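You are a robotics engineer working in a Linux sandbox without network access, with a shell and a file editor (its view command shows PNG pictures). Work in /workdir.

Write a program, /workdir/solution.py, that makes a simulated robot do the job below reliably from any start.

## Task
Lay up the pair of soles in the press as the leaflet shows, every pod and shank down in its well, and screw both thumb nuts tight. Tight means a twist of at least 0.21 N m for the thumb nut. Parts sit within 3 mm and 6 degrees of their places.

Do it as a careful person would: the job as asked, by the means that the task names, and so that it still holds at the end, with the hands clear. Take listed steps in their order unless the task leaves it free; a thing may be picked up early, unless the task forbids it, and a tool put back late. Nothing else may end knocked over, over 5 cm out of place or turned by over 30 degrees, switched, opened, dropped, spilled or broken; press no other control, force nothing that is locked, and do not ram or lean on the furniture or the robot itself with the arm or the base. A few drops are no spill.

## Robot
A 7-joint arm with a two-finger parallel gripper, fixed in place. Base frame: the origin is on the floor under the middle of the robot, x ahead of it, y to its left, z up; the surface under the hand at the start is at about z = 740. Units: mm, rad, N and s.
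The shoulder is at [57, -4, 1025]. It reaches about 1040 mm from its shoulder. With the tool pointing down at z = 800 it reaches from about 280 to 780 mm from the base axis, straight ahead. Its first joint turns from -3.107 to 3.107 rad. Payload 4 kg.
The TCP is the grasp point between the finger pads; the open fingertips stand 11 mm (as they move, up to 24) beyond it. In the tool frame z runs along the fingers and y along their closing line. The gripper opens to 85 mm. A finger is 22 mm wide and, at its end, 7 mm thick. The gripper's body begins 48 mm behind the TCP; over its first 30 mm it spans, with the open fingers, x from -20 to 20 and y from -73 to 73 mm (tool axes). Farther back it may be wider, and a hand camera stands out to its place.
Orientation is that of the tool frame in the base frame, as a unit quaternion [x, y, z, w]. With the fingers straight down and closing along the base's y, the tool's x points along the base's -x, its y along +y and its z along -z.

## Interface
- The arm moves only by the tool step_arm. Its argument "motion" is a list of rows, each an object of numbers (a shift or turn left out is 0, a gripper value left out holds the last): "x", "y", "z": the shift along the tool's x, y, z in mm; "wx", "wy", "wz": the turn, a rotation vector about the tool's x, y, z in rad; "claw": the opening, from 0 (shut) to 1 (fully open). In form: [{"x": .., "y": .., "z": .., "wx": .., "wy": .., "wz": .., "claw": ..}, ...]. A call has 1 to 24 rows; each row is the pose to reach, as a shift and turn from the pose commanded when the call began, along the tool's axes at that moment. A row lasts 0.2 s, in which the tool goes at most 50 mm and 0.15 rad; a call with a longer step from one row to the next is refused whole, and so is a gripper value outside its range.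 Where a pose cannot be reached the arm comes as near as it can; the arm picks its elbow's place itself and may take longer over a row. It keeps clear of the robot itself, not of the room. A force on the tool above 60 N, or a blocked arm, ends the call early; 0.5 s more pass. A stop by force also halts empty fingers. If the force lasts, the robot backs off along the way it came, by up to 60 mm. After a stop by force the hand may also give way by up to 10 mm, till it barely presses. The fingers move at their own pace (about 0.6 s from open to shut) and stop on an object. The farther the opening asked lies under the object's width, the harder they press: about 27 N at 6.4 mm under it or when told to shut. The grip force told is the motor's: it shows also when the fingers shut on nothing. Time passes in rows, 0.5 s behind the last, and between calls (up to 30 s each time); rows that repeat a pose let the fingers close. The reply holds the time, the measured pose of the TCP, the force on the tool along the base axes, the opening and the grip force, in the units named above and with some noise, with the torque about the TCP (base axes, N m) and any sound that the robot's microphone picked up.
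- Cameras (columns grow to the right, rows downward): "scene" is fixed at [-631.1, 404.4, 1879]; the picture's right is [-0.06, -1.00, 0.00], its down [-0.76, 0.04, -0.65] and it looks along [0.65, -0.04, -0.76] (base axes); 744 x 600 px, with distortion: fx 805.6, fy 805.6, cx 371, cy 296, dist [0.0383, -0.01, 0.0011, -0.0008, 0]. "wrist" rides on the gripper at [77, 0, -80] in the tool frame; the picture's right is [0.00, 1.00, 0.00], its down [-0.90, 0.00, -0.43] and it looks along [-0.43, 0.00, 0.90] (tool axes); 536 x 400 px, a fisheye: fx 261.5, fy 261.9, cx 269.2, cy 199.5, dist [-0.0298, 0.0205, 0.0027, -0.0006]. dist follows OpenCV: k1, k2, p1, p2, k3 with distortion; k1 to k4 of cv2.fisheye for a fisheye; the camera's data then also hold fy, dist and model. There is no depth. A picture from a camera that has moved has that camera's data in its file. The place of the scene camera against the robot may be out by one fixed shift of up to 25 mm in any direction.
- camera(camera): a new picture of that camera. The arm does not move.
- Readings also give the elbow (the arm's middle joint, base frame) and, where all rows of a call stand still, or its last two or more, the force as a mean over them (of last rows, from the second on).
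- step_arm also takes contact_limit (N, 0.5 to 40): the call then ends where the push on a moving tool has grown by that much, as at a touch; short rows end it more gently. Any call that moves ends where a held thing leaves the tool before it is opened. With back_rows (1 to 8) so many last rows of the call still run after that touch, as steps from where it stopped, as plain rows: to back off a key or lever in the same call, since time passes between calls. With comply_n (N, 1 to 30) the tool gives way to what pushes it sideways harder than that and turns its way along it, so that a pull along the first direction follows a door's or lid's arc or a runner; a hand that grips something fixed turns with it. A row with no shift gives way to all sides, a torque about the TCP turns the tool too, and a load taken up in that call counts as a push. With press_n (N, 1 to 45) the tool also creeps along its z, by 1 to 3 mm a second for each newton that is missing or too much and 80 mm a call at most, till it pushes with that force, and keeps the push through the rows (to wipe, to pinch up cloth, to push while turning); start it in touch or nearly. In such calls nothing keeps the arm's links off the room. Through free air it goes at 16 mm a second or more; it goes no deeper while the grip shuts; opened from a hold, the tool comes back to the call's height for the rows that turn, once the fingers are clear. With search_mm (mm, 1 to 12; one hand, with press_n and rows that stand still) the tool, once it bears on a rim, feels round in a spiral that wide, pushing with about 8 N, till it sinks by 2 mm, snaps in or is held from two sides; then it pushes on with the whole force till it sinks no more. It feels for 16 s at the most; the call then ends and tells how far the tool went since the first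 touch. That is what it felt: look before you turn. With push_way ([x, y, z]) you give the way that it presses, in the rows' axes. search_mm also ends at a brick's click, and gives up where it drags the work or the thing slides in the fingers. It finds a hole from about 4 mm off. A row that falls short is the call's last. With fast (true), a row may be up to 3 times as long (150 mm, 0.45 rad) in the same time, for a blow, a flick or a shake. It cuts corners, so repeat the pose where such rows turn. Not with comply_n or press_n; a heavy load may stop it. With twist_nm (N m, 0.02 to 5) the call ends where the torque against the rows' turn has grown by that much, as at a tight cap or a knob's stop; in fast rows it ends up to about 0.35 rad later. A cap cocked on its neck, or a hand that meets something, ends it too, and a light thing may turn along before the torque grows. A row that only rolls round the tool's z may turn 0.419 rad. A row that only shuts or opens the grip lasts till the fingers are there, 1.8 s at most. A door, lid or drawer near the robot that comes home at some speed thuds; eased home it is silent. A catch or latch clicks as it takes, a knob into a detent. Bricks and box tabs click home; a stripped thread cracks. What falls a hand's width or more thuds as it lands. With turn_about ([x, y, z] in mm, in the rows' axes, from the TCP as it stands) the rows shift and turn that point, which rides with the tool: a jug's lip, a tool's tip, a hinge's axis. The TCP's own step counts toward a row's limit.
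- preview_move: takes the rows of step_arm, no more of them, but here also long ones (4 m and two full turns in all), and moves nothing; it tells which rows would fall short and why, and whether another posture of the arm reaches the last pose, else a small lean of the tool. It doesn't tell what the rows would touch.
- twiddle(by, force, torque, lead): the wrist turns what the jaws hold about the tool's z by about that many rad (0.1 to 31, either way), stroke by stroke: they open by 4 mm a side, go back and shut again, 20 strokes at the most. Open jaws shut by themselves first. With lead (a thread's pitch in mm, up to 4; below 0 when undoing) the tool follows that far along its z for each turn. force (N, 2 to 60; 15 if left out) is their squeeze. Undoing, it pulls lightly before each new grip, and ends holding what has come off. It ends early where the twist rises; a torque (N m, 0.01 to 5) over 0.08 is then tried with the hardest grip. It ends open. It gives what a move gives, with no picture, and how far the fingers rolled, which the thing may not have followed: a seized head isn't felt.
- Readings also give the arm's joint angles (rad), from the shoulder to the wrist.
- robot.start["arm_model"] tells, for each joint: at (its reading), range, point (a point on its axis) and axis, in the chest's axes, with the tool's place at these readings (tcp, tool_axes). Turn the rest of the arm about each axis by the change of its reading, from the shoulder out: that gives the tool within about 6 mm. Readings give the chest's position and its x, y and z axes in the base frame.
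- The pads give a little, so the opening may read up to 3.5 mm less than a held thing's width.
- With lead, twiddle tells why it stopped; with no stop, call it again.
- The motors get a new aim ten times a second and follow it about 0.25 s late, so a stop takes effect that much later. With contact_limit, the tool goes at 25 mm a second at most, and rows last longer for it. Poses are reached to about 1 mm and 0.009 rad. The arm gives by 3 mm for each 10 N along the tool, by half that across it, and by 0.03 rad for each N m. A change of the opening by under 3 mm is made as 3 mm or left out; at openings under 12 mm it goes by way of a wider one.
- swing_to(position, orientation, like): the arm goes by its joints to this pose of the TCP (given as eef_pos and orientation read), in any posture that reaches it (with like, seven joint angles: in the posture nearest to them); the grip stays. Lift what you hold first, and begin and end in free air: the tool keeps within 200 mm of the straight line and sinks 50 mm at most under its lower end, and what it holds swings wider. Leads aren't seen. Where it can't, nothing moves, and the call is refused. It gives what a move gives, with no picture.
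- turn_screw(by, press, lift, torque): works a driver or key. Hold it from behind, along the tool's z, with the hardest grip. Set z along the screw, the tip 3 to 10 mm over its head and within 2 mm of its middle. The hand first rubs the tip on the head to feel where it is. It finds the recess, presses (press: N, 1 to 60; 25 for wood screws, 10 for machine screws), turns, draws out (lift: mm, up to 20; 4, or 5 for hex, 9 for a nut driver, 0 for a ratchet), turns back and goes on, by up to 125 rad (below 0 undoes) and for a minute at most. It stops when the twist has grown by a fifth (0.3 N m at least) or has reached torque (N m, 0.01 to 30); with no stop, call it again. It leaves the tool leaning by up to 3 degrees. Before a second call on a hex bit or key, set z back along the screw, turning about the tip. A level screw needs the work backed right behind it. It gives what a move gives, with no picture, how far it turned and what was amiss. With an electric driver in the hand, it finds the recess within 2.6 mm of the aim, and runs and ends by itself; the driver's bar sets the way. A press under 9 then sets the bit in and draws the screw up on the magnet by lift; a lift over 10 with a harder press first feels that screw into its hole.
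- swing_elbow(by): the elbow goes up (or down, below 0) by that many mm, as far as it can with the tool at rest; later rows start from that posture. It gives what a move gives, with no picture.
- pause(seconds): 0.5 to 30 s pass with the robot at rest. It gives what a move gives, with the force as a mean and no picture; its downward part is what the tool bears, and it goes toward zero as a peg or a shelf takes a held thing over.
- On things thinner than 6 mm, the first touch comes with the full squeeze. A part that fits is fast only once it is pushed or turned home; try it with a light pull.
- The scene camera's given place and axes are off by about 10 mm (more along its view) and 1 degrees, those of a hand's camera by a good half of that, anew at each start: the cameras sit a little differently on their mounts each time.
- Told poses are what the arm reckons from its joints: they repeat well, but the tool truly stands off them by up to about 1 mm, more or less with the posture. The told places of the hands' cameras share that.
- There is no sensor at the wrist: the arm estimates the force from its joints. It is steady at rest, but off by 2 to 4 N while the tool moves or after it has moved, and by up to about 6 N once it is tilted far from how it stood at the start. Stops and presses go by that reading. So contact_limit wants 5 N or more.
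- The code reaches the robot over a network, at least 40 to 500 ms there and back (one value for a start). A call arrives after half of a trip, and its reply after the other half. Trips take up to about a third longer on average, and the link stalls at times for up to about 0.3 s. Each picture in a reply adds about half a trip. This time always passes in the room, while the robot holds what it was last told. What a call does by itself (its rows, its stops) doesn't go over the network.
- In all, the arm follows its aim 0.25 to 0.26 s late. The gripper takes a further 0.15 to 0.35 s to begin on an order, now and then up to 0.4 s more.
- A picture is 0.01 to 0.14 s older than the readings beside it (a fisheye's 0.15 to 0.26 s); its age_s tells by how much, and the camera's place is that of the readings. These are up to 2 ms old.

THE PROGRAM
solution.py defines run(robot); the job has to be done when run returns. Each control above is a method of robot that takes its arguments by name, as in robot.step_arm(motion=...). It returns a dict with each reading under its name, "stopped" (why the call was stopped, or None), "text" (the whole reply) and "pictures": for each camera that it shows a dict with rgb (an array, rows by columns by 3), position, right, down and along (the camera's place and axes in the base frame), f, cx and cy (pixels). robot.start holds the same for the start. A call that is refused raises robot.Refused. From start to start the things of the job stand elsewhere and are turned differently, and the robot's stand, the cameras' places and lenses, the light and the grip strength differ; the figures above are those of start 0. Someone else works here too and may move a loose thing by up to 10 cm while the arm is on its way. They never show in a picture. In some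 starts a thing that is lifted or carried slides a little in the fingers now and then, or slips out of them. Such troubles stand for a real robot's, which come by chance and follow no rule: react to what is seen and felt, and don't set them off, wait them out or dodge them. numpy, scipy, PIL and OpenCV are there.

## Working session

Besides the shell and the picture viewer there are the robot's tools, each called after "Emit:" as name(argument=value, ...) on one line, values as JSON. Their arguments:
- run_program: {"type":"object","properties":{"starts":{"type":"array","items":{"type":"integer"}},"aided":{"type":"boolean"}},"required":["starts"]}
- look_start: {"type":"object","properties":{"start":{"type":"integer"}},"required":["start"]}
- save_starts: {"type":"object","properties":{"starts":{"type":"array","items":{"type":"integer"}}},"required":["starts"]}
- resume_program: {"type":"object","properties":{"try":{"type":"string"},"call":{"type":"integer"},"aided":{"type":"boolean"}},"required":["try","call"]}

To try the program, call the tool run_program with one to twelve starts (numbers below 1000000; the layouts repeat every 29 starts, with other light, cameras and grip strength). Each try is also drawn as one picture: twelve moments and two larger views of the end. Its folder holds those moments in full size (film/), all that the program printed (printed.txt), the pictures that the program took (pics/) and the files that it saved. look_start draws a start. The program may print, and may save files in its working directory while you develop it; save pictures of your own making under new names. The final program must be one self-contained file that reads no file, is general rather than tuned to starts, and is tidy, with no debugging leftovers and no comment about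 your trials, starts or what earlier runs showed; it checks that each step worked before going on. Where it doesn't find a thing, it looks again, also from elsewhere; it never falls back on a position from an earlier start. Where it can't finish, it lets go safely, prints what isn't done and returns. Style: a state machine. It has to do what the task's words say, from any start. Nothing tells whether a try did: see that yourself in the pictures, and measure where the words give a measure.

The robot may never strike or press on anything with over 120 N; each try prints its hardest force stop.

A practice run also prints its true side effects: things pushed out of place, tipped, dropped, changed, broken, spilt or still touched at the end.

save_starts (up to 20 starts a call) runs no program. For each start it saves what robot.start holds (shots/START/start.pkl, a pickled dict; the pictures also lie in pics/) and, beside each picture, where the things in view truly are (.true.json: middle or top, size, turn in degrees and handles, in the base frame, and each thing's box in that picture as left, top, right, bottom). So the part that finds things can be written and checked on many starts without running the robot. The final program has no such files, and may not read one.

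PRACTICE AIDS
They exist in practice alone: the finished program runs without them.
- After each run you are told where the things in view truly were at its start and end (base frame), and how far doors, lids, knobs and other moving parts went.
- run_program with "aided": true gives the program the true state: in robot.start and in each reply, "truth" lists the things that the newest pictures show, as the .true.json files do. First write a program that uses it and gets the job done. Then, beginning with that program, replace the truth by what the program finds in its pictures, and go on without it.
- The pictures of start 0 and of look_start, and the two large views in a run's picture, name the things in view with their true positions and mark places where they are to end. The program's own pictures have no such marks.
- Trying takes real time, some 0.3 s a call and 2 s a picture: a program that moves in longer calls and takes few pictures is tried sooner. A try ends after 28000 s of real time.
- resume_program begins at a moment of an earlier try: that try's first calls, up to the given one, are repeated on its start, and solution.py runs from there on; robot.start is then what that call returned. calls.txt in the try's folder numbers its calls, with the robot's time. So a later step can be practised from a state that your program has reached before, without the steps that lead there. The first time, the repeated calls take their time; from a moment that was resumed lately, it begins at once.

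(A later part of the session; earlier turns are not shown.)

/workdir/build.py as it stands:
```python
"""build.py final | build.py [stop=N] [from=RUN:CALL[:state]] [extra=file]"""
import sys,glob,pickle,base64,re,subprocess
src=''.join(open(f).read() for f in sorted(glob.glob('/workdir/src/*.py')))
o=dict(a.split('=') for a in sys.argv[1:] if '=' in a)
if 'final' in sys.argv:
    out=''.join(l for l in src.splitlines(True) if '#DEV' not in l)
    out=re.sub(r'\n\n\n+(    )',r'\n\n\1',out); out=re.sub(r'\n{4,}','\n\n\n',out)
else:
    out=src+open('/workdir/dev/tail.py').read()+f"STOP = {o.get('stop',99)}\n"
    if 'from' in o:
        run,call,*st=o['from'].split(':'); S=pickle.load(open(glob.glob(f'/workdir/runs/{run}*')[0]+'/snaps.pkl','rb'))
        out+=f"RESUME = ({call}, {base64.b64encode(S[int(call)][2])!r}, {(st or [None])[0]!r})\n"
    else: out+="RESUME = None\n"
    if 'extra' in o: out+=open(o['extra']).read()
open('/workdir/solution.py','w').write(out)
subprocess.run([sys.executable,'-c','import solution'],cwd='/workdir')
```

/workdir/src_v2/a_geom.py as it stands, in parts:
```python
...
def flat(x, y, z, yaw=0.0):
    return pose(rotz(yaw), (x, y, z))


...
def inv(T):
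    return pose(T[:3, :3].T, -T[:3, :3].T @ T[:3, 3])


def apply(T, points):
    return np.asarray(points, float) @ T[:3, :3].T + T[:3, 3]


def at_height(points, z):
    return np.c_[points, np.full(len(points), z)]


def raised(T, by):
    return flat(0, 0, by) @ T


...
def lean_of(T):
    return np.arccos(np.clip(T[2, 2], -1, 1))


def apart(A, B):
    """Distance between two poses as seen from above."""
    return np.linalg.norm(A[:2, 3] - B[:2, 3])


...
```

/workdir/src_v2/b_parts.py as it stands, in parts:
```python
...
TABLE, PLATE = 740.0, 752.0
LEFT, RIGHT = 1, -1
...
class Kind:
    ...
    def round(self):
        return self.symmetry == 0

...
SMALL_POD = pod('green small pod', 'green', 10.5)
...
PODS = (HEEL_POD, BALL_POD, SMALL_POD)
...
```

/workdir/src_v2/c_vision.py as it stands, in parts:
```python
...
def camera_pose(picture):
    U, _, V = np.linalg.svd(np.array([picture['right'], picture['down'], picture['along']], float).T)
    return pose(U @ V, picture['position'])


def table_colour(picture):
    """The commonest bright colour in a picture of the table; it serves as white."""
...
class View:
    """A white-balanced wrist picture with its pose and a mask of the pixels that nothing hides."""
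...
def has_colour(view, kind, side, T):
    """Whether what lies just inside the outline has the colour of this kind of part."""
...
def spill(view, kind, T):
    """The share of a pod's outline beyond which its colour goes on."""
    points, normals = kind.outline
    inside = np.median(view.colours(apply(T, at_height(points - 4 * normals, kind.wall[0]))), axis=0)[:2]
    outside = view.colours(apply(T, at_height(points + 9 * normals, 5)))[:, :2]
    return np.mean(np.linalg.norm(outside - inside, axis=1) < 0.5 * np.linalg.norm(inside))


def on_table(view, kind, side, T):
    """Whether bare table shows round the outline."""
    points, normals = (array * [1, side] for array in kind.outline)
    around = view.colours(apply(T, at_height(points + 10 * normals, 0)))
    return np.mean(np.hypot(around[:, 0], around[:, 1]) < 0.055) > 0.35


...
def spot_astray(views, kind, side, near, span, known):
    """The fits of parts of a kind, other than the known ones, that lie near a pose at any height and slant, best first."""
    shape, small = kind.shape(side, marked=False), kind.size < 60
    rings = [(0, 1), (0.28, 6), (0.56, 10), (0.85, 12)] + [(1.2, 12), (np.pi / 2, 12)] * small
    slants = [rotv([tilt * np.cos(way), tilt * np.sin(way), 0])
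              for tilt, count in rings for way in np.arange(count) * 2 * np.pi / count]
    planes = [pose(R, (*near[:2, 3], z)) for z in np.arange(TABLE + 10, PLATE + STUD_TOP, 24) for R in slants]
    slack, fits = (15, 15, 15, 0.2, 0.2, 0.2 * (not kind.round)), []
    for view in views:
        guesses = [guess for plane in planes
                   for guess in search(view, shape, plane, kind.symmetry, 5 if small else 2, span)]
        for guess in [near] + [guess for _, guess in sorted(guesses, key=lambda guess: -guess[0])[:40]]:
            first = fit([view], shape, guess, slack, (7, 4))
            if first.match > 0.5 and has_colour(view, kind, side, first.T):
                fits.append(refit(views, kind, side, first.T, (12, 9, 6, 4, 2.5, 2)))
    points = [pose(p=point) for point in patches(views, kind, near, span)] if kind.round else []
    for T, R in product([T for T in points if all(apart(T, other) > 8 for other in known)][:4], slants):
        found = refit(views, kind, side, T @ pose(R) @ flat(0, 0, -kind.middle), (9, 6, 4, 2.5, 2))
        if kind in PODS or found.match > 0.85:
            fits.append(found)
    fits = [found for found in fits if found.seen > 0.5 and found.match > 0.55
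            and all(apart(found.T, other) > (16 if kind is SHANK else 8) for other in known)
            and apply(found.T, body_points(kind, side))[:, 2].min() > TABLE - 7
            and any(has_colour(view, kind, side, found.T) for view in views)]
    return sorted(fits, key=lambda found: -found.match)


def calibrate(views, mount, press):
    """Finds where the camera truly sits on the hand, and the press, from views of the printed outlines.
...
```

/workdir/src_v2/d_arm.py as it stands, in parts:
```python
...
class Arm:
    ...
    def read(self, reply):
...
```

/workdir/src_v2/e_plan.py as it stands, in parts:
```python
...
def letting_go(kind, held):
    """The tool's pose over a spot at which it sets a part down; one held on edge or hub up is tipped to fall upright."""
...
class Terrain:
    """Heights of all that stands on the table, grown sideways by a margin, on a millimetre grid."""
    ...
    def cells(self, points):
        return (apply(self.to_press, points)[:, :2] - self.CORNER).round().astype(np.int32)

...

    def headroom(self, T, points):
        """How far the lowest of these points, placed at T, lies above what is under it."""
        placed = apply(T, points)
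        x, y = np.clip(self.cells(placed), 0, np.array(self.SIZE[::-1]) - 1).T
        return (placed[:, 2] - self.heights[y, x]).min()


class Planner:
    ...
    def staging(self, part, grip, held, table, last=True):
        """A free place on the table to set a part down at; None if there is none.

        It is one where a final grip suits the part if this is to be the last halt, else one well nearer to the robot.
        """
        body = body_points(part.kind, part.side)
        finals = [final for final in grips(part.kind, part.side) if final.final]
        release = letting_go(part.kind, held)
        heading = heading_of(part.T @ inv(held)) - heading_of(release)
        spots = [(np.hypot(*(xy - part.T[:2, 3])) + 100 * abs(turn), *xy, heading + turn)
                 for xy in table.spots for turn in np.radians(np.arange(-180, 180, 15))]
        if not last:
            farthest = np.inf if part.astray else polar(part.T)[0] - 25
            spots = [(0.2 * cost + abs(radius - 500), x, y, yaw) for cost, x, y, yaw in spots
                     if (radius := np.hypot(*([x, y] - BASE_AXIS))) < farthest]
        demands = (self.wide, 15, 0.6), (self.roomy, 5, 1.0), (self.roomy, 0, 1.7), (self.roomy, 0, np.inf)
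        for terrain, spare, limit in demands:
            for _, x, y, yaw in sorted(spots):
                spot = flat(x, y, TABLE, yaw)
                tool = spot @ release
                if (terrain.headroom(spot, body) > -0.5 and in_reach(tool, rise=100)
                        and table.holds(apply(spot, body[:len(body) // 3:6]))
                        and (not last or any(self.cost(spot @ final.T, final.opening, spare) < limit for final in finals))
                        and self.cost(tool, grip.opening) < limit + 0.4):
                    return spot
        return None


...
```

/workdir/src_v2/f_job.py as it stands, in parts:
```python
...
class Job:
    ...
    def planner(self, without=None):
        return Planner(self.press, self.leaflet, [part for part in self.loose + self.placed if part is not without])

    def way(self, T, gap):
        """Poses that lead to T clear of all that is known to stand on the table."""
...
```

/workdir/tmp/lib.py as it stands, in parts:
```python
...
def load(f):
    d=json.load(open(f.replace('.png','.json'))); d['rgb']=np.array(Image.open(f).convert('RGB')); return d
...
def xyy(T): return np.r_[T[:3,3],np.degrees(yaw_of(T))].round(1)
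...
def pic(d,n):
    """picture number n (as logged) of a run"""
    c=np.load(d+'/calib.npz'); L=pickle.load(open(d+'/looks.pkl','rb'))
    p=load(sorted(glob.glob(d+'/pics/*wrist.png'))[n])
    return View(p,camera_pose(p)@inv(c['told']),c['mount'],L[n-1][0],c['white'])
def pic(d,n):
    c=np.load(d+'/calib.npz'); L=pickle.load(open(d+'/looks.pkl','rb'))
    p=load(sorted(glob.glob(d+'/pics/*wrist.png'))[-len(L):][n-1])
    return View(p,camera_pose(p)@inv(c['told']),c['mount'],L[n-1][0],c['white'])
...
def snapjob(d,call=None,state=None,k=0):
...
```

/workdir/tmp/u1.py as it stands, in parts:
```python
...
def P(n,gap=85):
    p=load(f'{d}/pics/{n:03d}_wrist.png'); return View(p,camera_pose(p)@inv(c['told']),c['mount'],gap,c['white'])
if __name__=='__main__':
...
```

View /workdir/tmp/m173.png

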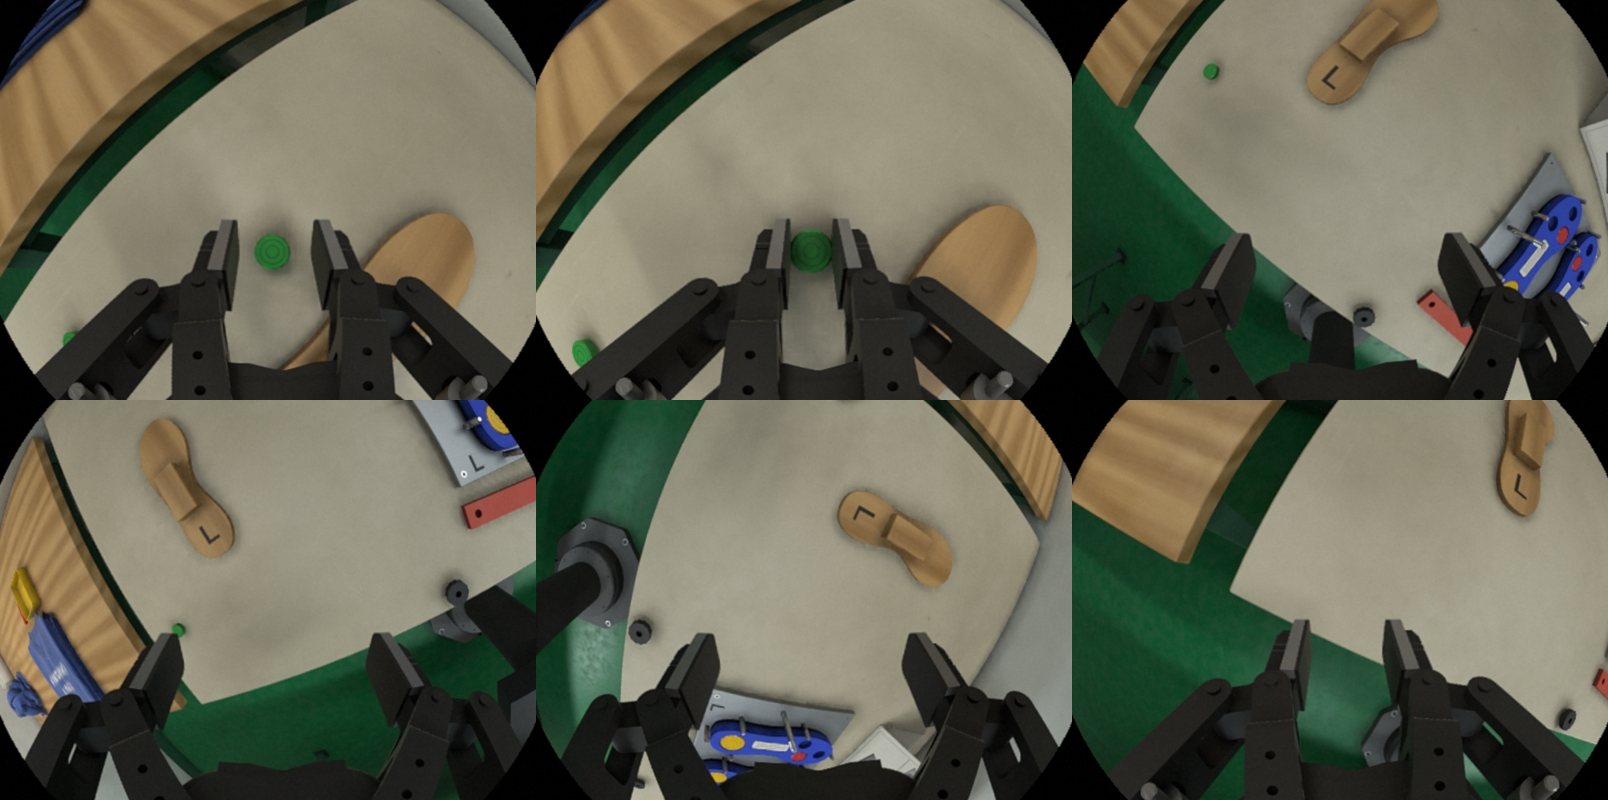

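```bash
cd /workdir; cat tmp/lib.py; ls -t tmp/*.py | head -8; for f in $(ls -t tmp/*.py | head -4); do echo "## $f"; cat $f; done
```

```text
import sys,json,glob,os,pickle,time
import numpy as np
from PIL import Image
np.set_printoptions(precision=3,suppress=True,linewidth=200)
for _f in sorted(glob.glob('/workdir/src/*.py')): exec(compile(open(_f).read(),_f,'exec'))
def load(f):
    d=json.load(open(f.replace('.png','.json'))); d['rgb']=np.array(Image.open(f).convert('RGB')); return d
_a=np.radians(25.46); MT=pose(np.array([[0,1,0],[-np.cos(_a),0,-np.sin(_a)],[-np.sin(_a),0,np.cos(_a)]]).T,[77,0,-80])
def mkview(f,mount=MT,gap=85,white=None):
    d=load(f); return View(d,camera_pose(d)@inv(MT),mount,gap,table_colour(d) if white is None else white)
def save(ims,cols,f='/workdir/tmp/a.png'):
    h=max(i.shape[0] for i in ims); w=max(i.shape[1] for i in ims); rows=(len(ims)+cols-1)//cols
    W=np.zeros((h*rows,w*cols,3),np.uint8)
    for k,i in enumerate(ims): W[(k//cols)*h:(k//cols)*h+i.shape[0],(k%cols)*w:(k%cols)*w+i.shape[1]]=i
    Image.fromarray(W).save(f)
def draw(v,items,scale=2,box=None,mask=True):
    im=np.clip(255*(v.rgb/255)**0.7,0,255).astype(np.uint8)
    if mask: im[v.clear==0]=im[v.clear==0]*0.7+np.array([40,0,40])
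    im=cv2.resize(im,None,fx=scale,fy=scale,interpolation=cv2.INTER_CUBIC)
    for shape,T in items:
        e=trace(v,shape,T,2); u=v.pixels(apply(T,e.points))
        for p,o,s,d in zip(u,e.found,e.seen,e.off):
            if s: cv2.circle(im,tuple(((p+0.5)*scale-0.5).round().astype(int)),1,(0,255,255) if o and abs(d)<1 else (255,0,255),-1)
    if box is not None: im=im[int(box[1]*scale):int(box[3]*scale),int(box[0]*scale):int(box[2]*scale)]
    return im
def ortho(v,Tf,xr,yr,z,res):
    X,Y=np.meshgrid(np.arange(xr[0],xr[1],res),np.arange(yr[1],yr[0],-res))
    return np.clip(255*(np.maximum(sample(v.rgb,v.pixels(apply(Tf,np.stack([X,Y,np.full_like(X,z)],-1))),cv2.INTER_CUBIC),0)/255)**.7,0,255).astype(np.uint8)
def crop(v,P,half,n=300,gam=0.6):
    c=apply(inv(v.T),P); z=c/np.linalg.norm(c); up=v.T[:3,:3].T@[0,0,1.]
    x=np.cross(z,up); x/=np.linalg.norm(x); y=np.cross(z,x)
    a,b=np.meshgrid(np.linspace(-half,half,n),np.linspace(-half,half,n))
    im=sample(v.rgb,v.lens.project(c+a[...,None]*x+b[...,None]*y),cv2.INTER_CUBIC)
    return np.clip(255*(np.maximum(im,0)/255.)**gam,0,255).astype(np.uint8)
def truth(n):
    out={}
    for f in sorted(glob.glob(f'/workdir/shots/{n%29}/pics/*.true.json')):
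        for t in json.load(open(f))['things']: out[(t['name'],round(t['centre'][0]),round(t['centre'][1]))]=t
    return list(out.values())
def xyy(T): return np.r_[T[:3,3],np.degrees(yaw_of(T))].round(1)
def runviews(d):
    c=np.load(d+'/calib.npz'); vs=[]
    for f in sorted(glob.glob(d+'/pics/*wrist.png'))[1:]:
        p=load(f); v=View(p,camera_pose(p)@inv(c['told']),c['mount'],85,c['white']); v.f=f; vs.append(v)
    return c,vs
KINDS_=[OUTSOLE,MIDSOLE,BOARD,SHANK,HEEL_POD,BALL_POD,SMALL_POD,BAR,NUT]
def pic(d,n):
    """picture number n (as logged) of a run"""
    c=np.load(d+'/calib.npz'); L=pickle.load(open(d+'/looks.pkl','rb'))
    p=load(sorted(glob.glob(d+'/pics/*wrist.png'))[n])
    return View(p,camera_pose(p)@inv(c['told']),c['mount'],L[n-1][0],c['white'])
def pic(d,n):
    c=np.load(d+'/calib.npz'); L=pickle.load(open(d+'/looks.pkl','rb'))
    p=load(sorted(glob.glob(d+'/pics/*wrist.png'))[-len(L):][n-1])
    return View(p,camera_pose(p)@inv(c['told']),c['mount'],L[n-1][0],c['white'])
import io
def log(*a): print(*a)
def snapjob(d,call=None,state=None,k=0):
    S=pickle.load(open(d+'/snaps.pkl','rb'))
    if call is None: call=[c for c,v in S.items() if v[0]==state][k]
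    job=Job.__new__(Job)
    class U(pickle.Unpickler):
        def persistent_load(s,k):
            if k[0]=='M': return getattr(job,k[1:])
            return None if k=='robot' else globals()[k[1:]] if k[0]=='C' else next(x for x in STOCK if x.name==k[1:])
    dd,name=U(io.BytesIO(S[call][2])).load(); job.__dict__.update(dd); return job
def pic(d,n):
    c=np.load(d+'/calib.npz'); fs=sorted(glob.glob(d+'/pics/*wrist.png'),key=lambda f:int(os.path.basename(f).split('_')[0]))
    if os.path.exists(d+'/looks.pkl'):
        L=pickle.load(open(d+'/looks.pkl','rb')); gap=L[n-1][0]
        f=fs[n] if int(os.path.basename(fs[0]).split('_')[0])==0 and len(fs)>len(L) else fs[-len(L):][n-1]
    else: gap=85; f=fs[n]
    p=load(f)
    return View(p,camera_pose(p)@inv(c['told']),c['mount'],gap,c['white'])
def rebuild(d,ns,table_at=12):
    c=np.load(d+'/calib.npz'); job=Job.__new__(Job)
    job.press,job.leaflet,job.table=c['press'],c['leaflet'],None
    job.todo=leaflet_steps(); job.loose,job.placed,job.setbacks=[],[],[]; job.part=None
    for n in ns:
        job.note(pic(d,n))
        if n==table_at: job.table=Table(np.vstack([apply(job.press, at_height(PLATE_OUTLINE[0], 0)),*(apply(p.T, body_points(p.kind, p.side)) for p in job.loose)]))
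    return job
def plan_map(job,extra=(),s=0.8):
    W=np.full((int(1100*s),int(1700*s),3),255,np.uint8)
    def px(P): P=np.asarray(P,float); return np.c_[(1000-P[:,1])*s,(1000-P[:,0])*s].round().astype(np.int32)
    for r in (330,500,650,720): cv2.polylines(W,[px(circle(60,0,r,90)[0])],True,(220,220,220),1)
    cv2.polylines(W,[px(job.table.hull[:,0])],True,(0,160,0),1)
    cv2.polylines(W,[px(apply(job.press,at_height(PLATE_OUTLINE[0],0)))],True,(0,0,0),1)
    cv2.polylines(W,[px(apply(job.leaflet,at_height(rectangle(75,0,150,430,2,2,0)[0],0)))],True,(0,0,0),1)
    for p in job.loose+job.placed: cv2.polylines(W,[px(apply(p.T,at_height(p.kind.outline[0]*[1,p.side],0)))],True,(255,0,0) if p.missed else (0,0,255),1)
    for k,sd,T in extra: cv2.polylines(W,[px(apply(T,at_height(k.outline[0]*[1,sd],0)))],True,(255,0,255),1)
    return W
tmp/land.py
tmp/u9.py
tmp/u8.py
tmp/u7.py
tmp/u6.py
tmp/u5.py
tmp/u4.py
tmp/u3.py
## tmp/land.py
import glob,re,collections
C=collections.defaultdict(list)
for f in sorted(glob.glob('runs/0[2-4]*/log.txt')):
    if '047_' in f or '046_' in f: continue
    L=open(f).read().split('\n'); cur=None
    for i,l in enumerate(L):
        m=re.search(r'== (.*?)( \((left|right)\))? \[',l)
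        if m: cur=m[1]
        if 'lost at' in l:
            res='table'
            for k in L[i+1:i+14]:
                if 'astray at' in k:
                    v=[float(x) for x in re.findall(r'-?\d+\.?\d*',re.search(r'\[.*?\]',k)[0])]; t=max(abs(v[3]),abs(v[4])); res='table' if v[2]<-9 and t<10 else f'{v[0]:.0f},{v[1]:.0f},z{v[2]:.0f}/t{t:.0f}'; break
                if 'not found' in k: res='notfound'; break
                if ' == ' in k: break
            C[cur].append(res)
for k,v in C.items(): print(k,len(v),'table',v.count('table'),[x for x in v if x!='table'] if k not in('outsole','midsole') else '')
## tmp/u9.py
exec(open('/workdir/tmp/lib.py').read())
ims=[]
for d,ns,X in (('runs/047_start16',(40,41,42,43),[-110,132,9]),('runs/047_start16',(54,55,56,63),[-109,121,9]),('runs/047_start21',(36,37,38,45),[-24,-137,2])):
    c=np.load(d+'/calib.npz')
    for n in ns: ims.append(crop(pic(d,n),apply(c['press'],X),50,300,0.8))
ims+=[draw(pic('runs/047_start10',n),[],0.75,mask=False)[:,50:350] for n in (36,37,38,44)]
save(ims,4)
## tmp/u8.py
exec(open('/workdir/tmp/lib.py').read())
old={}
for _f in sorted(glob.glob('/workdir/src_v1/*.py'))[:3]: exec(compile(open(_f).read(),_f,'exec'),old)
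ds=sorted(glob.glob('runs/02[789]_*')+glob.glob('runs/03[1-9]_*')+glob.glob('runs/04[015]_*'))
for d in ds[int(sys.argv[1])::2]:
    if not os.path.exists(d+'/snaps.pkl'): continue
    S=pickle.load(open(d+'/snaps.pkl','rb'))
    calls=[l.split() for l in open(d+'/calls.txt')]
    cams=[int(l[0]) for l in calls if l[-1]=='camera']
    for k,v in S.items():
        if v[0]!='hunt': continue
        try: job=snapjob(d,k)
        except Exception as e: print(d,k,'err',e); continue
        part=job.part
        if not part.kind.round: continue
        n=sum(c<=k for c in cams)
        nxt=min([x for x in S if x>k],default=10**6)
        if sum(k<c<=nxt for c in cams)<3: continue
        try: vs=[pic(d,n+i) for i in (1,2,3)]
        except IndexError: continue
        known=[o.T for o in job.loose+job.placed if o.kind is part.kind and o is not part]
        fs=spot_astray(vs,part.kind,LEFT,part.T,130,known)
        _p=patches; patches=lambda *a:[]
        fo=spot_astray(vs,part.kind,LEFT,part.T,130,known); patches=_p
        sh=lambda fs:'-' if not fs else f"{apply(inv(job.press)@fs[0].T,[0,0,part.kind.middle]).round()} lean {np.degrees(lean_of(fs[0].T)):.0f} m {fs[0].match:.2f}"
        print(d[5:],k,part.kind.name,'OLD',sh(fo),'NEW',sh(fs),flush=True)
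## tmp/u7.py
exec(open('/workdir/tmp/lib.py').read())
S=pickle.load(open('runs/045_start161/snaps.pkl','rb'))
for k in [k for k,v in S.items() if k>225]:
    job=snapjob('runs/045_start161',k); print(k,S[k][0],len(job.placed),[apply(inv(job.press),p.T[:3,3]).round().tolist() for p in job.placed if p.kind is SMALL_POD])
```

```bash
cd /workdir; cat > tmp/v1.py <<'E'
exec(open('/workdir/tmp/lib.py').read())
def rep(tag,vs,kind,near,span,known,press):
    fs=spot_astray(vs,kind,LEFT,near,span,known)
    out=[]
    for f in fs:
        if all(apart(f.T,g.T)>10 for g in out): out.append(f)
    for f in out[:3]:
        sp=[round(float(spill(v,kind,f.T)),2) if has_colour(v,kind,LEFT,f.T) else None for v in vs]
        print(tag,kind.name[:5],apply(inv(press)@f.T,[0,0,kind.middle]).round(),f'lean {np.degrees(lean_of(f.T)):.0f} m {f.match:.2f} seen {f.seen:.2f}',sp,'*' if f is out[0] else '',flush=True)
    if not out: print(tag,'none',flush=True)
if sys.argv[1]=='173':
    d='runs/049_start173'; P=lambda n:load(f'{d}/pics/{n:03d}_wrist.png')
    white=table_colour(P(16)); mk=lambda n,m:View(P(n),camera_pose(P(n))@inv(MT),m,85,white)
    mount,press,m=calibrate([mk(n,MT) for n in (18,21,23,25,28)],MT,flat(655,95,PLATE,0)); print(m,xyy(press))
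    for ns,near,span in (((272,274,277),(600,520),130),((381,383,386),(600,520),130),((418,420,423),(570,545),170),((431,433,436),(450,650),210),((444,446,449),(450,720),210),((454,456,459),(450,720),210),((464,466,469),(480,700),210),((475,478,481),(500,680),210),((488,490,494),(520,720),210)):
        vs=[mk(n,mount) for n in ns]
        rep(str(ns),vs,SMALL_POD,flat(*near,TABLE),span,[flat(537,647,TABLE)] if ns[0]<300 else [],np.eye(4))
else:
  for d in sorted(glob.glob('runs/04[58]_*')):
    if not os.path.exists(d+'/snaps.pkl'): continue
    S=pickle.load(open(d+'/snaps.pkl','rb'))
    cams=[int(l.split()[0]) for l in open(d+'/calls.txt') if l.split()[-1]=='camera']
    for k,v in S.items():
        if v[0]!='hunt': continue
        job=snapjob(d,k); part=job.part
        if part.kind not in PODS: continue
        n=sum(c<=k for c in cams); nxt=min([x for x in S if x>k],default=10**6)
        if sum(k<c<=nxt for c in cams)<3: continue
        vs=[pic(d,n+i) for i in (1,2,3)]
        known=[o.T for o in job.loose+job.placed if o.kind is part.kind and o is not part]
        rep(d[5:]+f' {k}',vs,part.kind,part.T,130,known,job.press)
E
export OMP_NUM_THREADS=1; (python tmp/v1.py 173 > tmp/o0.txt 2>&1 &  python tmp/v1.py old > tmp/o1.txt 2>&1; wait); cat tmp/o0.txt tmp/o1.txt
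```

```text
0.9761904761904762 [654.9  94.7 752.   -0.2]
(272, 274, 277) none
(381, 383, 386) none
(418, 420, 423) green [396. 601. 744.] lean 98 m 0.76 seen 0.95 [0.81, 0.83, 0.0] *
(418, 420, 423) green [396. 600. 744.] lean 78 m 0.74 seen 0.95 [0.86, 0.89, 1.0] 
(418, 420, 423) green [633. 728. 743.] lean 0 m 0.72 seen 0.53 [0.45, 0.31, None] 
(431, 433, 436) green [543. 719. 746.] lean 62 m 0.75 seen 0.67 [None, 1.0, 0.78] *
(431, 433, 436) green [488. 721. 751.] lean 23 m 0.74 seen 0.67 [None, 0.61, 0.67] 
(431, 433, 436) green [488. 725. 745.] lean 88 m 0.68 seen 0.67 [None, 0.67, 0.72] 
(444, 446, 449) green [527. 724. 746.] lean 98 m 0.70 seen 1.00 [0.72, 0.5, 0.58] *
(444, 446, 449) green [527. 723. 746.] lean 79 m 0.67 seen 1.00 [0.72, 0.56, 0.72] 
(444, 446, 449) green [484. 707. 769.] lean 67 m 0.67 seen 1.00 [1.0, 0.56, 1.0] 
(454, 456, 459) green [498. 722. 745.] lean 69 m 0.71 seen 1.00 [1.0, 0.75, 0.75] *
(454, 456, 459) green [529. 724. 747.] lean 92 m 0.69 seen 1.00 [0.75, 0.72, 0.44] 
(454, 456, 459) green [470. 722. 750.] lean 84 m 0.67 seen 1.00 [0.72, 0.69, 0.72] 
(464, 466, 469) green [492. 722. 745.] lean 64 m 0.69 seen 1.00 [0.94, 0.72, 0.83] *
(464, 466, 469) green [540. 721. 747.] lean 63 m 0.67 seen 1.00 [0.94, 0.78, 0.81] 
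(464, 466, 469) green [488. 724. 748.] lean 87 m 0.59 seen 1.00 [0.67, 0.44, 0.69] 
(475, 478, 481) green [524. 724. 748.] lean 85 m 0.61 seen 1.00 [0.67, 0.39, 0.69] *
(475, 478, 481) green [466. 728. 745.] lean 0 m 0.61 seen 1.00 [0.64, 0.39, 0.67] 
(475, 478, 481) green [458. 704. 775.] lean 50 m 0.60 seen 1.00 [0.94, 0.0, 1.0] 
(488, 490, 494) green [496. 721. 749.] lean 76 m 0.77 seen 1.00 [0.81, 0.72, 0.78] *
(488, 490, 494) green [515. 721. 745.] lean 64 m 0.69 seen 1.00 [1.0, 0.75, 1.0] 
(488, 490, 494) green [519. 722. 746.] lean 107 m 0.66 seen 1.00 [0.28, 0.69, 0.56] 
048_start10 131 yello [-34.  41.  44.] lean 93 m 0.83 seen 1.00 [0.19, 0.33, 0.0] *
048_start10 184 yello [72. 44. 42.] lean 86 m 0.78 seen 1.00 [0.17, 0.19, 0.0] *
048_start10 184 yello [-78.  58.  18.] lean 88 m 0.70 seen 1.00 [0.0, 0.0, 0.28] 
048_start10 184 yello [75. 43. 53.] lean 74 m 0.59 seen 1.00 [0.19, 0.0, 0.19] 
048_start10 235 red b [-58.  34.  37.] lean 94 m 0.78 seen 1.00 [0.22, 0.36, 0.06] *
048_start10 235 red b [-58.  34.  36.] lean 86 m 0.77 seen 1.00 [0.22, 0.39, 0.06] 
048_start10 288 red b [-106.  169.    2.] lean 94 m 0.92 seen 1.00 [0.39, 0.06, 0.39] *
048_start10 288 red b [-107.  170.    1.] lean 94 m 0.88 seen 1.00 [0.39, 0.28, 0.11] 
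048_start10 288 red b [-154.  111.    1.] lean 100 m 0.57 seen 1.00 [0.22, 0.44, 0.22] 
048_start10 339 green [ -97. -132.   11.] lean 83 m 0.96 seen 1.00 [0.36, 0.03, 0.36] *
048_start10 400 green [-104.   91.    5.] lean 0 m 0.90 seen 1.00 [0.0, 0.0, 0.0] *
048_start10 456 green [-106. -123.   11.] lean 94 m 0.81 seen 1.00 [0.33, 0.36, 0.0] *
048_start10 456 green [-105. -123.   12.] lean 97 m 0.75 seen 1.00 [0.36, 0.08, 0.31] 
048_start10 506 green [ 67. -86.  35.] lean 87 m 0.97 seen 1.00 [0.33, 0.19, 0.17] *
048_start16 152 yello [-16.  50.  45.] lean 95 m 0.83 seen 1.00 [0.19, 0.0, 0.17] *
048_start16 203 yello [115. 114.   3.] lean 0 m 0.96 seen 1.00 [0.0, 0.0, 0.0] *
048_start16 252 red b [-74. 157.  -1.] lean 88 m 0.95 seen 1.00 [0.33, 0.36, 0.31] *
048_start16 301 red b [24. 41. 38.] lean 87 m 0.94 seen 1.00 [0.33, 0.19, 0.36] *
048_start16 383 green [-23. -44.  36.] lean 86 m 0.92 seen 1.00 [0.11, 0.11, 0.31] *
048_start16 435 green [ -18. -105.    5.] lean 40 m 0.92 seen 1.00 [0.0, 0.0, 0.03] *
048_start16 462 green [ -18. -105.    4.] lean 0 m 0.95 seen 1.00 [0.0, 0.0, 0.03] *
048_start16 471 green [ -18. -105.    5.] lean 26 m 1.00 seen 1.00 [0.0, 0.0, 0.06] *
048_start16 480 green [ -19. -104.    3.] lean 18 m 0.82 seen 1.00 [0.0, 0.0, 0.0] *
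048_start16 489 green [ -19. -105.    4.] lean 0 m 0.91 seen 1.00 [0.0, 0.0, 0.0] *
048_start16 520 green [65. 29. 37.] lean 86 m 0.89 seen 1.00 [0.19, 0.42, 0.22] *
048_start21 136 yello [-43.  83.  42.] lean 93 m 0.79 seen 1.00 [0.17, None, 0.0] *
048_start21 136 yello [-41.  83.  47.] lean 98 m 0.56 seen 1.00 [0.31, 0.0, 0.31] 
048_start21 226 red b [ 42. -73.  30.] lean 55 m 0.94 seen 1.00 [0.0, 0.0, 0.14] *
048_start21 253 red b [ 42. -73.  29.] lean 55 m 0.93 seen 1.00 [0.0, 0.0, 0.22] *
048_start21 262 red b [ 42. -73.  30.] lean 57 m 0.94 seen 1.00 [0.0, 0.0, 0.36] *
```

```bash
cd /workdir; python - <<'E'
from dev.ed import *
sub('src/c_vision.py',
'''def on_table(view, kind, side, T):
''',
'''def stands_out(views, kind, side, T):
    """Whether the colour of this kind of part shows at T and, for a pod, mostly ends at its outline."""
    views = [view for view in views if has_colour(view, kind, side, T)]
    return bool(views) and (kind not in PODS or np.median([spill(view, kind, T) for view in views]) < 0.5)


def on_table(view, kind, side, T):
''',
'''            and any(has_colour(view, kind, side, found.T) for view in views)]
''',
'''            and stands_out(views, kind, side, found.T)]
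''')
sub('src/e_plan.py',
'''    def headroom(self, T, points):
        """How far the lowest of these points, placed at T, lies above what is under it."""
        placed = apply(T, points)
        x, y = np.clip(self.cells(placed), 0, np.array(self.SIZE[::-1]) - 1).T
        return (placed[:, 2] - self.heights[y, x]).min()
''',
'''    def under(self, points):
        x, y = np.clip(self.cells(points), 0, np.array(self.SIZE[::-1]) - 1).T
        return self.heights[y, x]

    def headroom(self, T, points):
        """How far the lowest of these points, placed at T, lies above what is under it."""
        placed = apply(T, points)
        return (placed[:, 2] - self.under(placed)).min()

    def toil(self, start, end):
        """The length of a straight way, which counts for more where things lie under it."""
        heights = self.under(at_height(np.linspace(start, end, 40), TABLE)) - TABLE
        return np.linalg.norm(end - start) * (1 + heights.mean() / 3)
''',
'''        spots = [(np.hypot(*(xy - part.T[:2, 3])) + 100 * abs(turn), *xy, heading + turn)
                 for xy in table.spots for turn in np.radians(np.arange(-180, 180, 15))]
''',
'''        toils = [self.wide.toil(part.T[:2, 3], xy) for xy in table.spots]
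        spots = [(toil + 100 * abs(turn), *xy, heading + turn)
                 for toil, xy in zip(toils, table.spots) for turn in np.radians(np.arange(-180, 180, 15))]
''')
E
cat > tmp/v2.py <<'E'
exec(open('/workdir/tmp/lib.py').read())
new=Terrain.toil
ds=sorted(glob.glob('runs/02[789]_*')+glob.glob('runs/03[1-9]_*')+glob.glob('runs/04[015]_*'))
seen=set()
for d in ds[int(sys.argv[1])::2]:
    if not os.path.exists(d+'/snaps.pkl'): continue
    S=pickle.load(open(d+'/snaps.pkl','rb'))
    lay=int(d.split('start')[1].split('_')[0])%29
    for k,v in S.items():
        if v[0]!='set_down': continue
        try: job=snapjob(d,k)
        except Exception as e: continue
        part=job.part; key=(lay,part.kind.name,tuple((part.T[:2,3]/30).round()))
        if key in seen or job.held is None: continue
        seen.add(key)
        pl=job.planner(); res=[]
        for f in (lambda s,a,b:np.linalg.norm(a-b),new):
            Terrain.toil=f; t=time.time()
            spots=(pl.staging(part,job.grip,job.held,job.table,last) for last in (True,False))
            sp=next((s for s in spots if s is not None),part.T); t=time.time()-t
            try: W=job.way(raised(sp,25)@letting_go(part.kind,job.held),None)
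            except Exception as e: res.append(str(e)); continue
            P=np.array([(T@job.held)[:3,3] for T in W])
            res.append(f'{sp[:2,3].round()} n {len(W)} hmax {P[:,2].max()-TABLE:.0f} high {(P[:,2]>TABLE+28).sum()} t {t:.1f}')
        same=res[0].split(' t ')[0]==res[1].split(' t ')[0]
        print(lay,part.kind.name[:9],part.T[:3,3].round(),res[0],'=' if same else '-> '+res[1],flush=True)
E
export OMP_NUM_THREADS=1; (timeout 550 python tmp/v2.py 0 > tmp/o0.txt 2>&1 &  timeout 550 python tmp/v2.py 1 > tmp/o1.txt 2>&1; wait); cat tmp/o0.txt tmp/o1.txt | sort -n | awk '!s[$1 $2 $3 substr($4,1,3) substr($5,1,3)]++' > tmp/o2.txt; grep -c '=$' tmp/o2.txt; grep -v '=$' tmp/o2.txt | cut -c1-170 | head -90; grep '=$' tmp/o2.txt | grep -E 'green|red b|yellow|thumb' | cut -c1-120 | head -50
```

```text
113
1 outsole [394. 249. 751.] [575. 275.] n 18 hmax 60 high 7 t 0.1 -> [575. 250.] n 18 hmax 60 high 7 t 0.1
4 green sma [416.  35. 740.] [425. -25.] n 11 hmax 25 high 0 t 0.0 -> [400. -25.] n 11 hmax 25 high 0 t 0.0
8 shank [745.  47. 740.] [650. 125.] n 14 hmax 35 high 8 t 0.0 -> [600.  50.] n 15 hmax 33 high 3 t 0.1
8 shank [761.  18. 740.] [650. 125.] n 18 hmax 35 high 10 t 0.0 -> [600.  50.] n 14 hmax 25 high 0 t 0.1
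8 shank [761.  19. 740.] [650. 125.] n 18 hmax 35 high 10 t 0.0 -> [600.  50.] n 14 hmax 25 high 0 t 0.1
13 green sma [743. 671. 740.] [550. 475.] n 19 hmax 34 high 6 t 0.1 -> [400. 575.] n 21 hmax 25 high 0 t 0.1
15 press boa [ 93. 695. 740.] [100. 575.] n 14 hmax 39 high 7 t 0.0 -> [ 75. 600.] n 15 hmax 39 high 8 t 0.1
17 shank [871. 124. 740.] [700. 200.] n 15 hmax 25 high 0 t 0.0 -> [725.  25.] n 14 hmax 25 high 0 t 0.0
17 shank [871. 125. 740.] [700. 200.] n 15 hmax 25 high 0 t 0.0 -> [725.  25.] n 14 hmax 25 high 0 t 0.0
18 green sma [492. 652. 740.] [425. 575.] n 19 hmax 25 high 0 t 0.0 -> [400. 575.] n 19 hmax 25 high 0 t 0.0
18 outsole [408. 245. 750.] [475. 350.] n 18 hmax 60 high 7 t 0.0 -> [425. 375.] n 24 hmax 60 high 17 t 0.0
18 yellow he [485. 717. 740.] [375. 600.] n 24 hmax 34 high 4 t 0.0 -> [400. 525.] n 19 hmax 25 high 0 t 0.0
18 yellow he [570. 716. 740.] [525. 500.] n 19 hmax 34 high 9 t 0.0 -> [400. 575.] n 19 hmax 25 high 0 t 0.0
18 yellow he [572. 715. 740.] [525. 500.] n 19 hmax 34 high 9 t 0.0 -> [400. 575.] n 19 hmax 25 high 0 t 0.0
25 green sma [269.  92. 740.] [350. 250.] n 16 hmax 25 high 0 t 0.0 -> [ 275. -275.] n 23 hmax 25 high 0 t 0.0
26 shank [352. 357. 777.] [275. 450.] n 15 hmax 56 high 11 t 0.0 -> [275. 475.] n 16 hmax 56 high 11 t 0.0
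26 thumb nut [341. 431. 814.] [275. 475.] n 21 hmax 99 high 18 t 0.1 -> [275. 500.] n 20 hmax 99 high 16 t 0.0
27 green sma [711. 620. 740.] [550. 475.] n 17 hmax 34 high 5 t 0.0 -> [500. 525.] n 16 hmax 25 high 0 t 0.0
28 green sma [698. 599. 740.] [550. 475.] n 16 hmax 32 high 3 t 0.0 -> [500. 525.] n 16 hmax 25 high 0 t 0.1
2 red ball  [757. -82. 740.] [725. -75.] n 10 hmax 25 high 0 t 0.0 =
2 thumb nut [601. 217. 756.] [625. 125.] n 42 hmax 42 high 22 t 0.1 =
2 thumb nut [609. 222. 755.] [650. 175.] n 40 hmax 42 high 17 t 0.1 =
2 thumb nut [627. 227. 757.] [600. 225.] n 30 hmax 42 high 10 t 0.0 =
2 thumb nut [630. 225. 758.] [600. 225.] n 41 hmax 42 high 14 t 0.1 =
2 thumb nut [647. 180. 754.] [675. 175.] n 24 hmax 25 high 0 t 0.0 =
4 yellow he [384. 655. 740.] [375. 600.] n 20 hmax 25 high 0 t 0.0 =
4 yellow he [384. 656. 740.] [375. 600.] n 20 hmax 25 high 0 t 0.0 =
5 green sma [391. 690. 740.] [375. 600.] n 20 hmax 25 high 0 t 0.0 =
7 red ball  [423. 600. 740.] [425. 575.] n 19 hmax 25 high 0 t 0.0 =
8 red ball  [844.  30. 740.] [675.   0.] n 14 hmax 25 high 0 t 0.1 =
8 red ball  [844.  31. 740.] [675.   0.] n 14 hmax 25 high 0 t 0.0 =
9 green sma [480. 251. 740.] [525. 200.] n 16 hmax 25 high 0 t 0.0 =
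9 red ball  [770. -29. 740.] [725.   0.] n 10 hmax 25 high 0 t 0.0 =
11 green sma [382. 660. 740.] [400. 575.] n 20 hmax 25 high 0 t 0.0 =
11 green sma [382. 661. 740.] [400. 575.] n 20 hmax 25 high 0 t 0.0 =
11 green sma [465. 575. 740.] [450. 550.] n 19 hmax 25 high 0 t 0.0 =
11 green sma [479. 598. 740.] [450. 550.] n 19 hmax 25 high 0 t 0.0 =
11 green sma [479. 600. 740.] [450. 550.] n 19 hmax 25 high 0 t 0.0 =
13 green sma [399. 647. 740.] [400. 575.] n 20 hmax 25 high 0 t 0.0 =
13 red ball  [496. 581. 740.] [450. 550.] n 19 hmax 25 high 0 t 0.0 =
14 green sma [ 712. -103.  740.] [ 700. -125.] n 24 hmax 25 high 0 t 0.0 =
15 red ball  [255. 333. 740.] [175. 400.] n 18 hmax 55 high 6 t 0.0 =
18 green sma [428. 657. 740.] [375. 600.] n 22 hmax 25 high 0 t 0.0 =
18 green sma [430. 657. 740.] [375. 600.] n 22 hmax 25 high 0 t 0.0 =
18 green sma [493. 651. 740.] [425. 575.] n 19 hmax 25 high 0 t 0.0 =
20 green sma [446. 608. 740.] [450. 550.] n 21 hmax 25 high 0 t 0.0 =
20 green sma [447. 607. 740.] [450. 550.] n 21 hmax 25 high 0 t 0.0 =
20 green sma [540. 640. 740.] [450. 550.] n 21 hmax 25 high 0 t 0.0 =
22 red ball  [504. 573. 740.] [450. 550.] n 16 hmax 25 high 0 t 0.0 =
23 green sma [493. 635. 740.] [450. 550.] n 21 hmax 25 high 0 t 0.0 =
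23 thumb nut [438. 600. 740.] [425. 575.] n 22 hmax 25 high 0 t 0.0 =
27 green sma [548. 641. 740.] [500. 525.] n 21 hmax 25 high 0 t 0.0 =
28 green sma [538. 647. 740.] [500. 525.] n 21 hmax 25 high 0 t 0.0 =
```

```bash
cd /workdir; python build.py final; awk 'length>124' solution.py; diff final_v2.py solution.py; python tmp/v1.py 173 2>&1 | cut -c1-120
```

```text
608a609,614
> def stands_out(views, kind, side, T):
>     """Whether the colour of this kind of part shows at T and, for a pod, mostly ends at its outline."""
>     views = [view for view in views if has_colour(view, kind, side, T)]
>     return bool(views) and (kind not in PODS or np.median([spill(view, kind, T) for view in views]) < 0.5)
> 
> 
700c706
<             and any(has_colour(view, kind, side, found.T) for view in views)]
---
>             and stands_out(views, kind, side, found.T)]
1078a1085,1088
>     def under(self, points):
>         x, y = np.clip(self.cells(points), 0, np.array(self.SIZE[::-1]) - 1).T
>         return self.heights[y, x]
> 
1082,1083c1092,1097
<         x, y = np.clip(self.cells(placed), 0, np.array(self.SIZE[::-1]) - 1).T
<         return (placed[:, 2] - self.heights[y, x]).min()
---
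>         return (placed[:, 2] - self.under(placed)).min()
> 
>     def toil(self, start, end):
>         """The length of a straight way, which counts for more where things lie under it."""
>         heights = self.under(at_height(np.linspace(start, end, 40), TABLE)) - TABLE
>         return np.linalg.norm(end - start) * (1 + heights.mean() / 3)
1118,1119c1132,1134
<         spots = [(np.hypot(*(xy - part.T[:2, 3])) + 100 * abs(turn), *xy, heading + turn)
<                  for xy in table.spots for turn in np.radians(np.arange(-180, 180, 15))]
---
>         toils = [self.wide.toil(part.T[:2, 3], xy) for xy in table.spots]
>         spots = [(toil + 100 * abs(turn), *xy, heading + turn)
>                  for toil, xy in zip(toils, table.spots) for turn in np.radians(np.arange(-180, 180, 15))]
0.9761904761904762 [654.9  94.7 752.   -0.2]
(272, 274, 277) none
(381, 383, 386) none
(418, 420, 423) green [633. 728. 743.] lean 0 m 0.72 seen 0.53 [0.45, 0.31, None] *
(418, 420, 423) green [631. 715. 754.] lean 70 m 0.69 seen 0.60 [0.6, 0.39, None] 
(418, 420, 423) green [396. 507. 743.] lean 104 m 0.59 seen 0.96 [0.43, 0.64, 0.0] 
(431, 433, 436) green [532. 721. 768.] lean 67 m 0.67 seen 0.67 [None, 0.47, 0.5] *
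(431, 433, 436) green [486. 718. 761.] lean 71 m 0.62 seen 0.67 [None, 0.31, 0.64] 
(444, 446, 449) green [484. 708. 768.] lean 112 m 0.65 seen 1.00 [0.08, 0.69, 0.08] *
(444, 446, 449) green [554. 711. 765.] lean 69 m 0.63 seen 1.00 [0.81, 0.47, 0.19] 
(454, 456, 459) none
(464, 466, 469) green [540. 721. 753.] lean 82 m 0.58 seen 1.00 [0.67, 0.39, 0.44] *
(464, 466, 469) green [540. 720. 754.] lean 97 m 0.57 seen 1.00 [0.67, 0.39, 0.44] 
(475, 478, 481) green [433. 709. 770.] lean 34 m 0.57 seen 1.00 [0.44, 0.17, 0.53] *
(488, 490, 494) none
```

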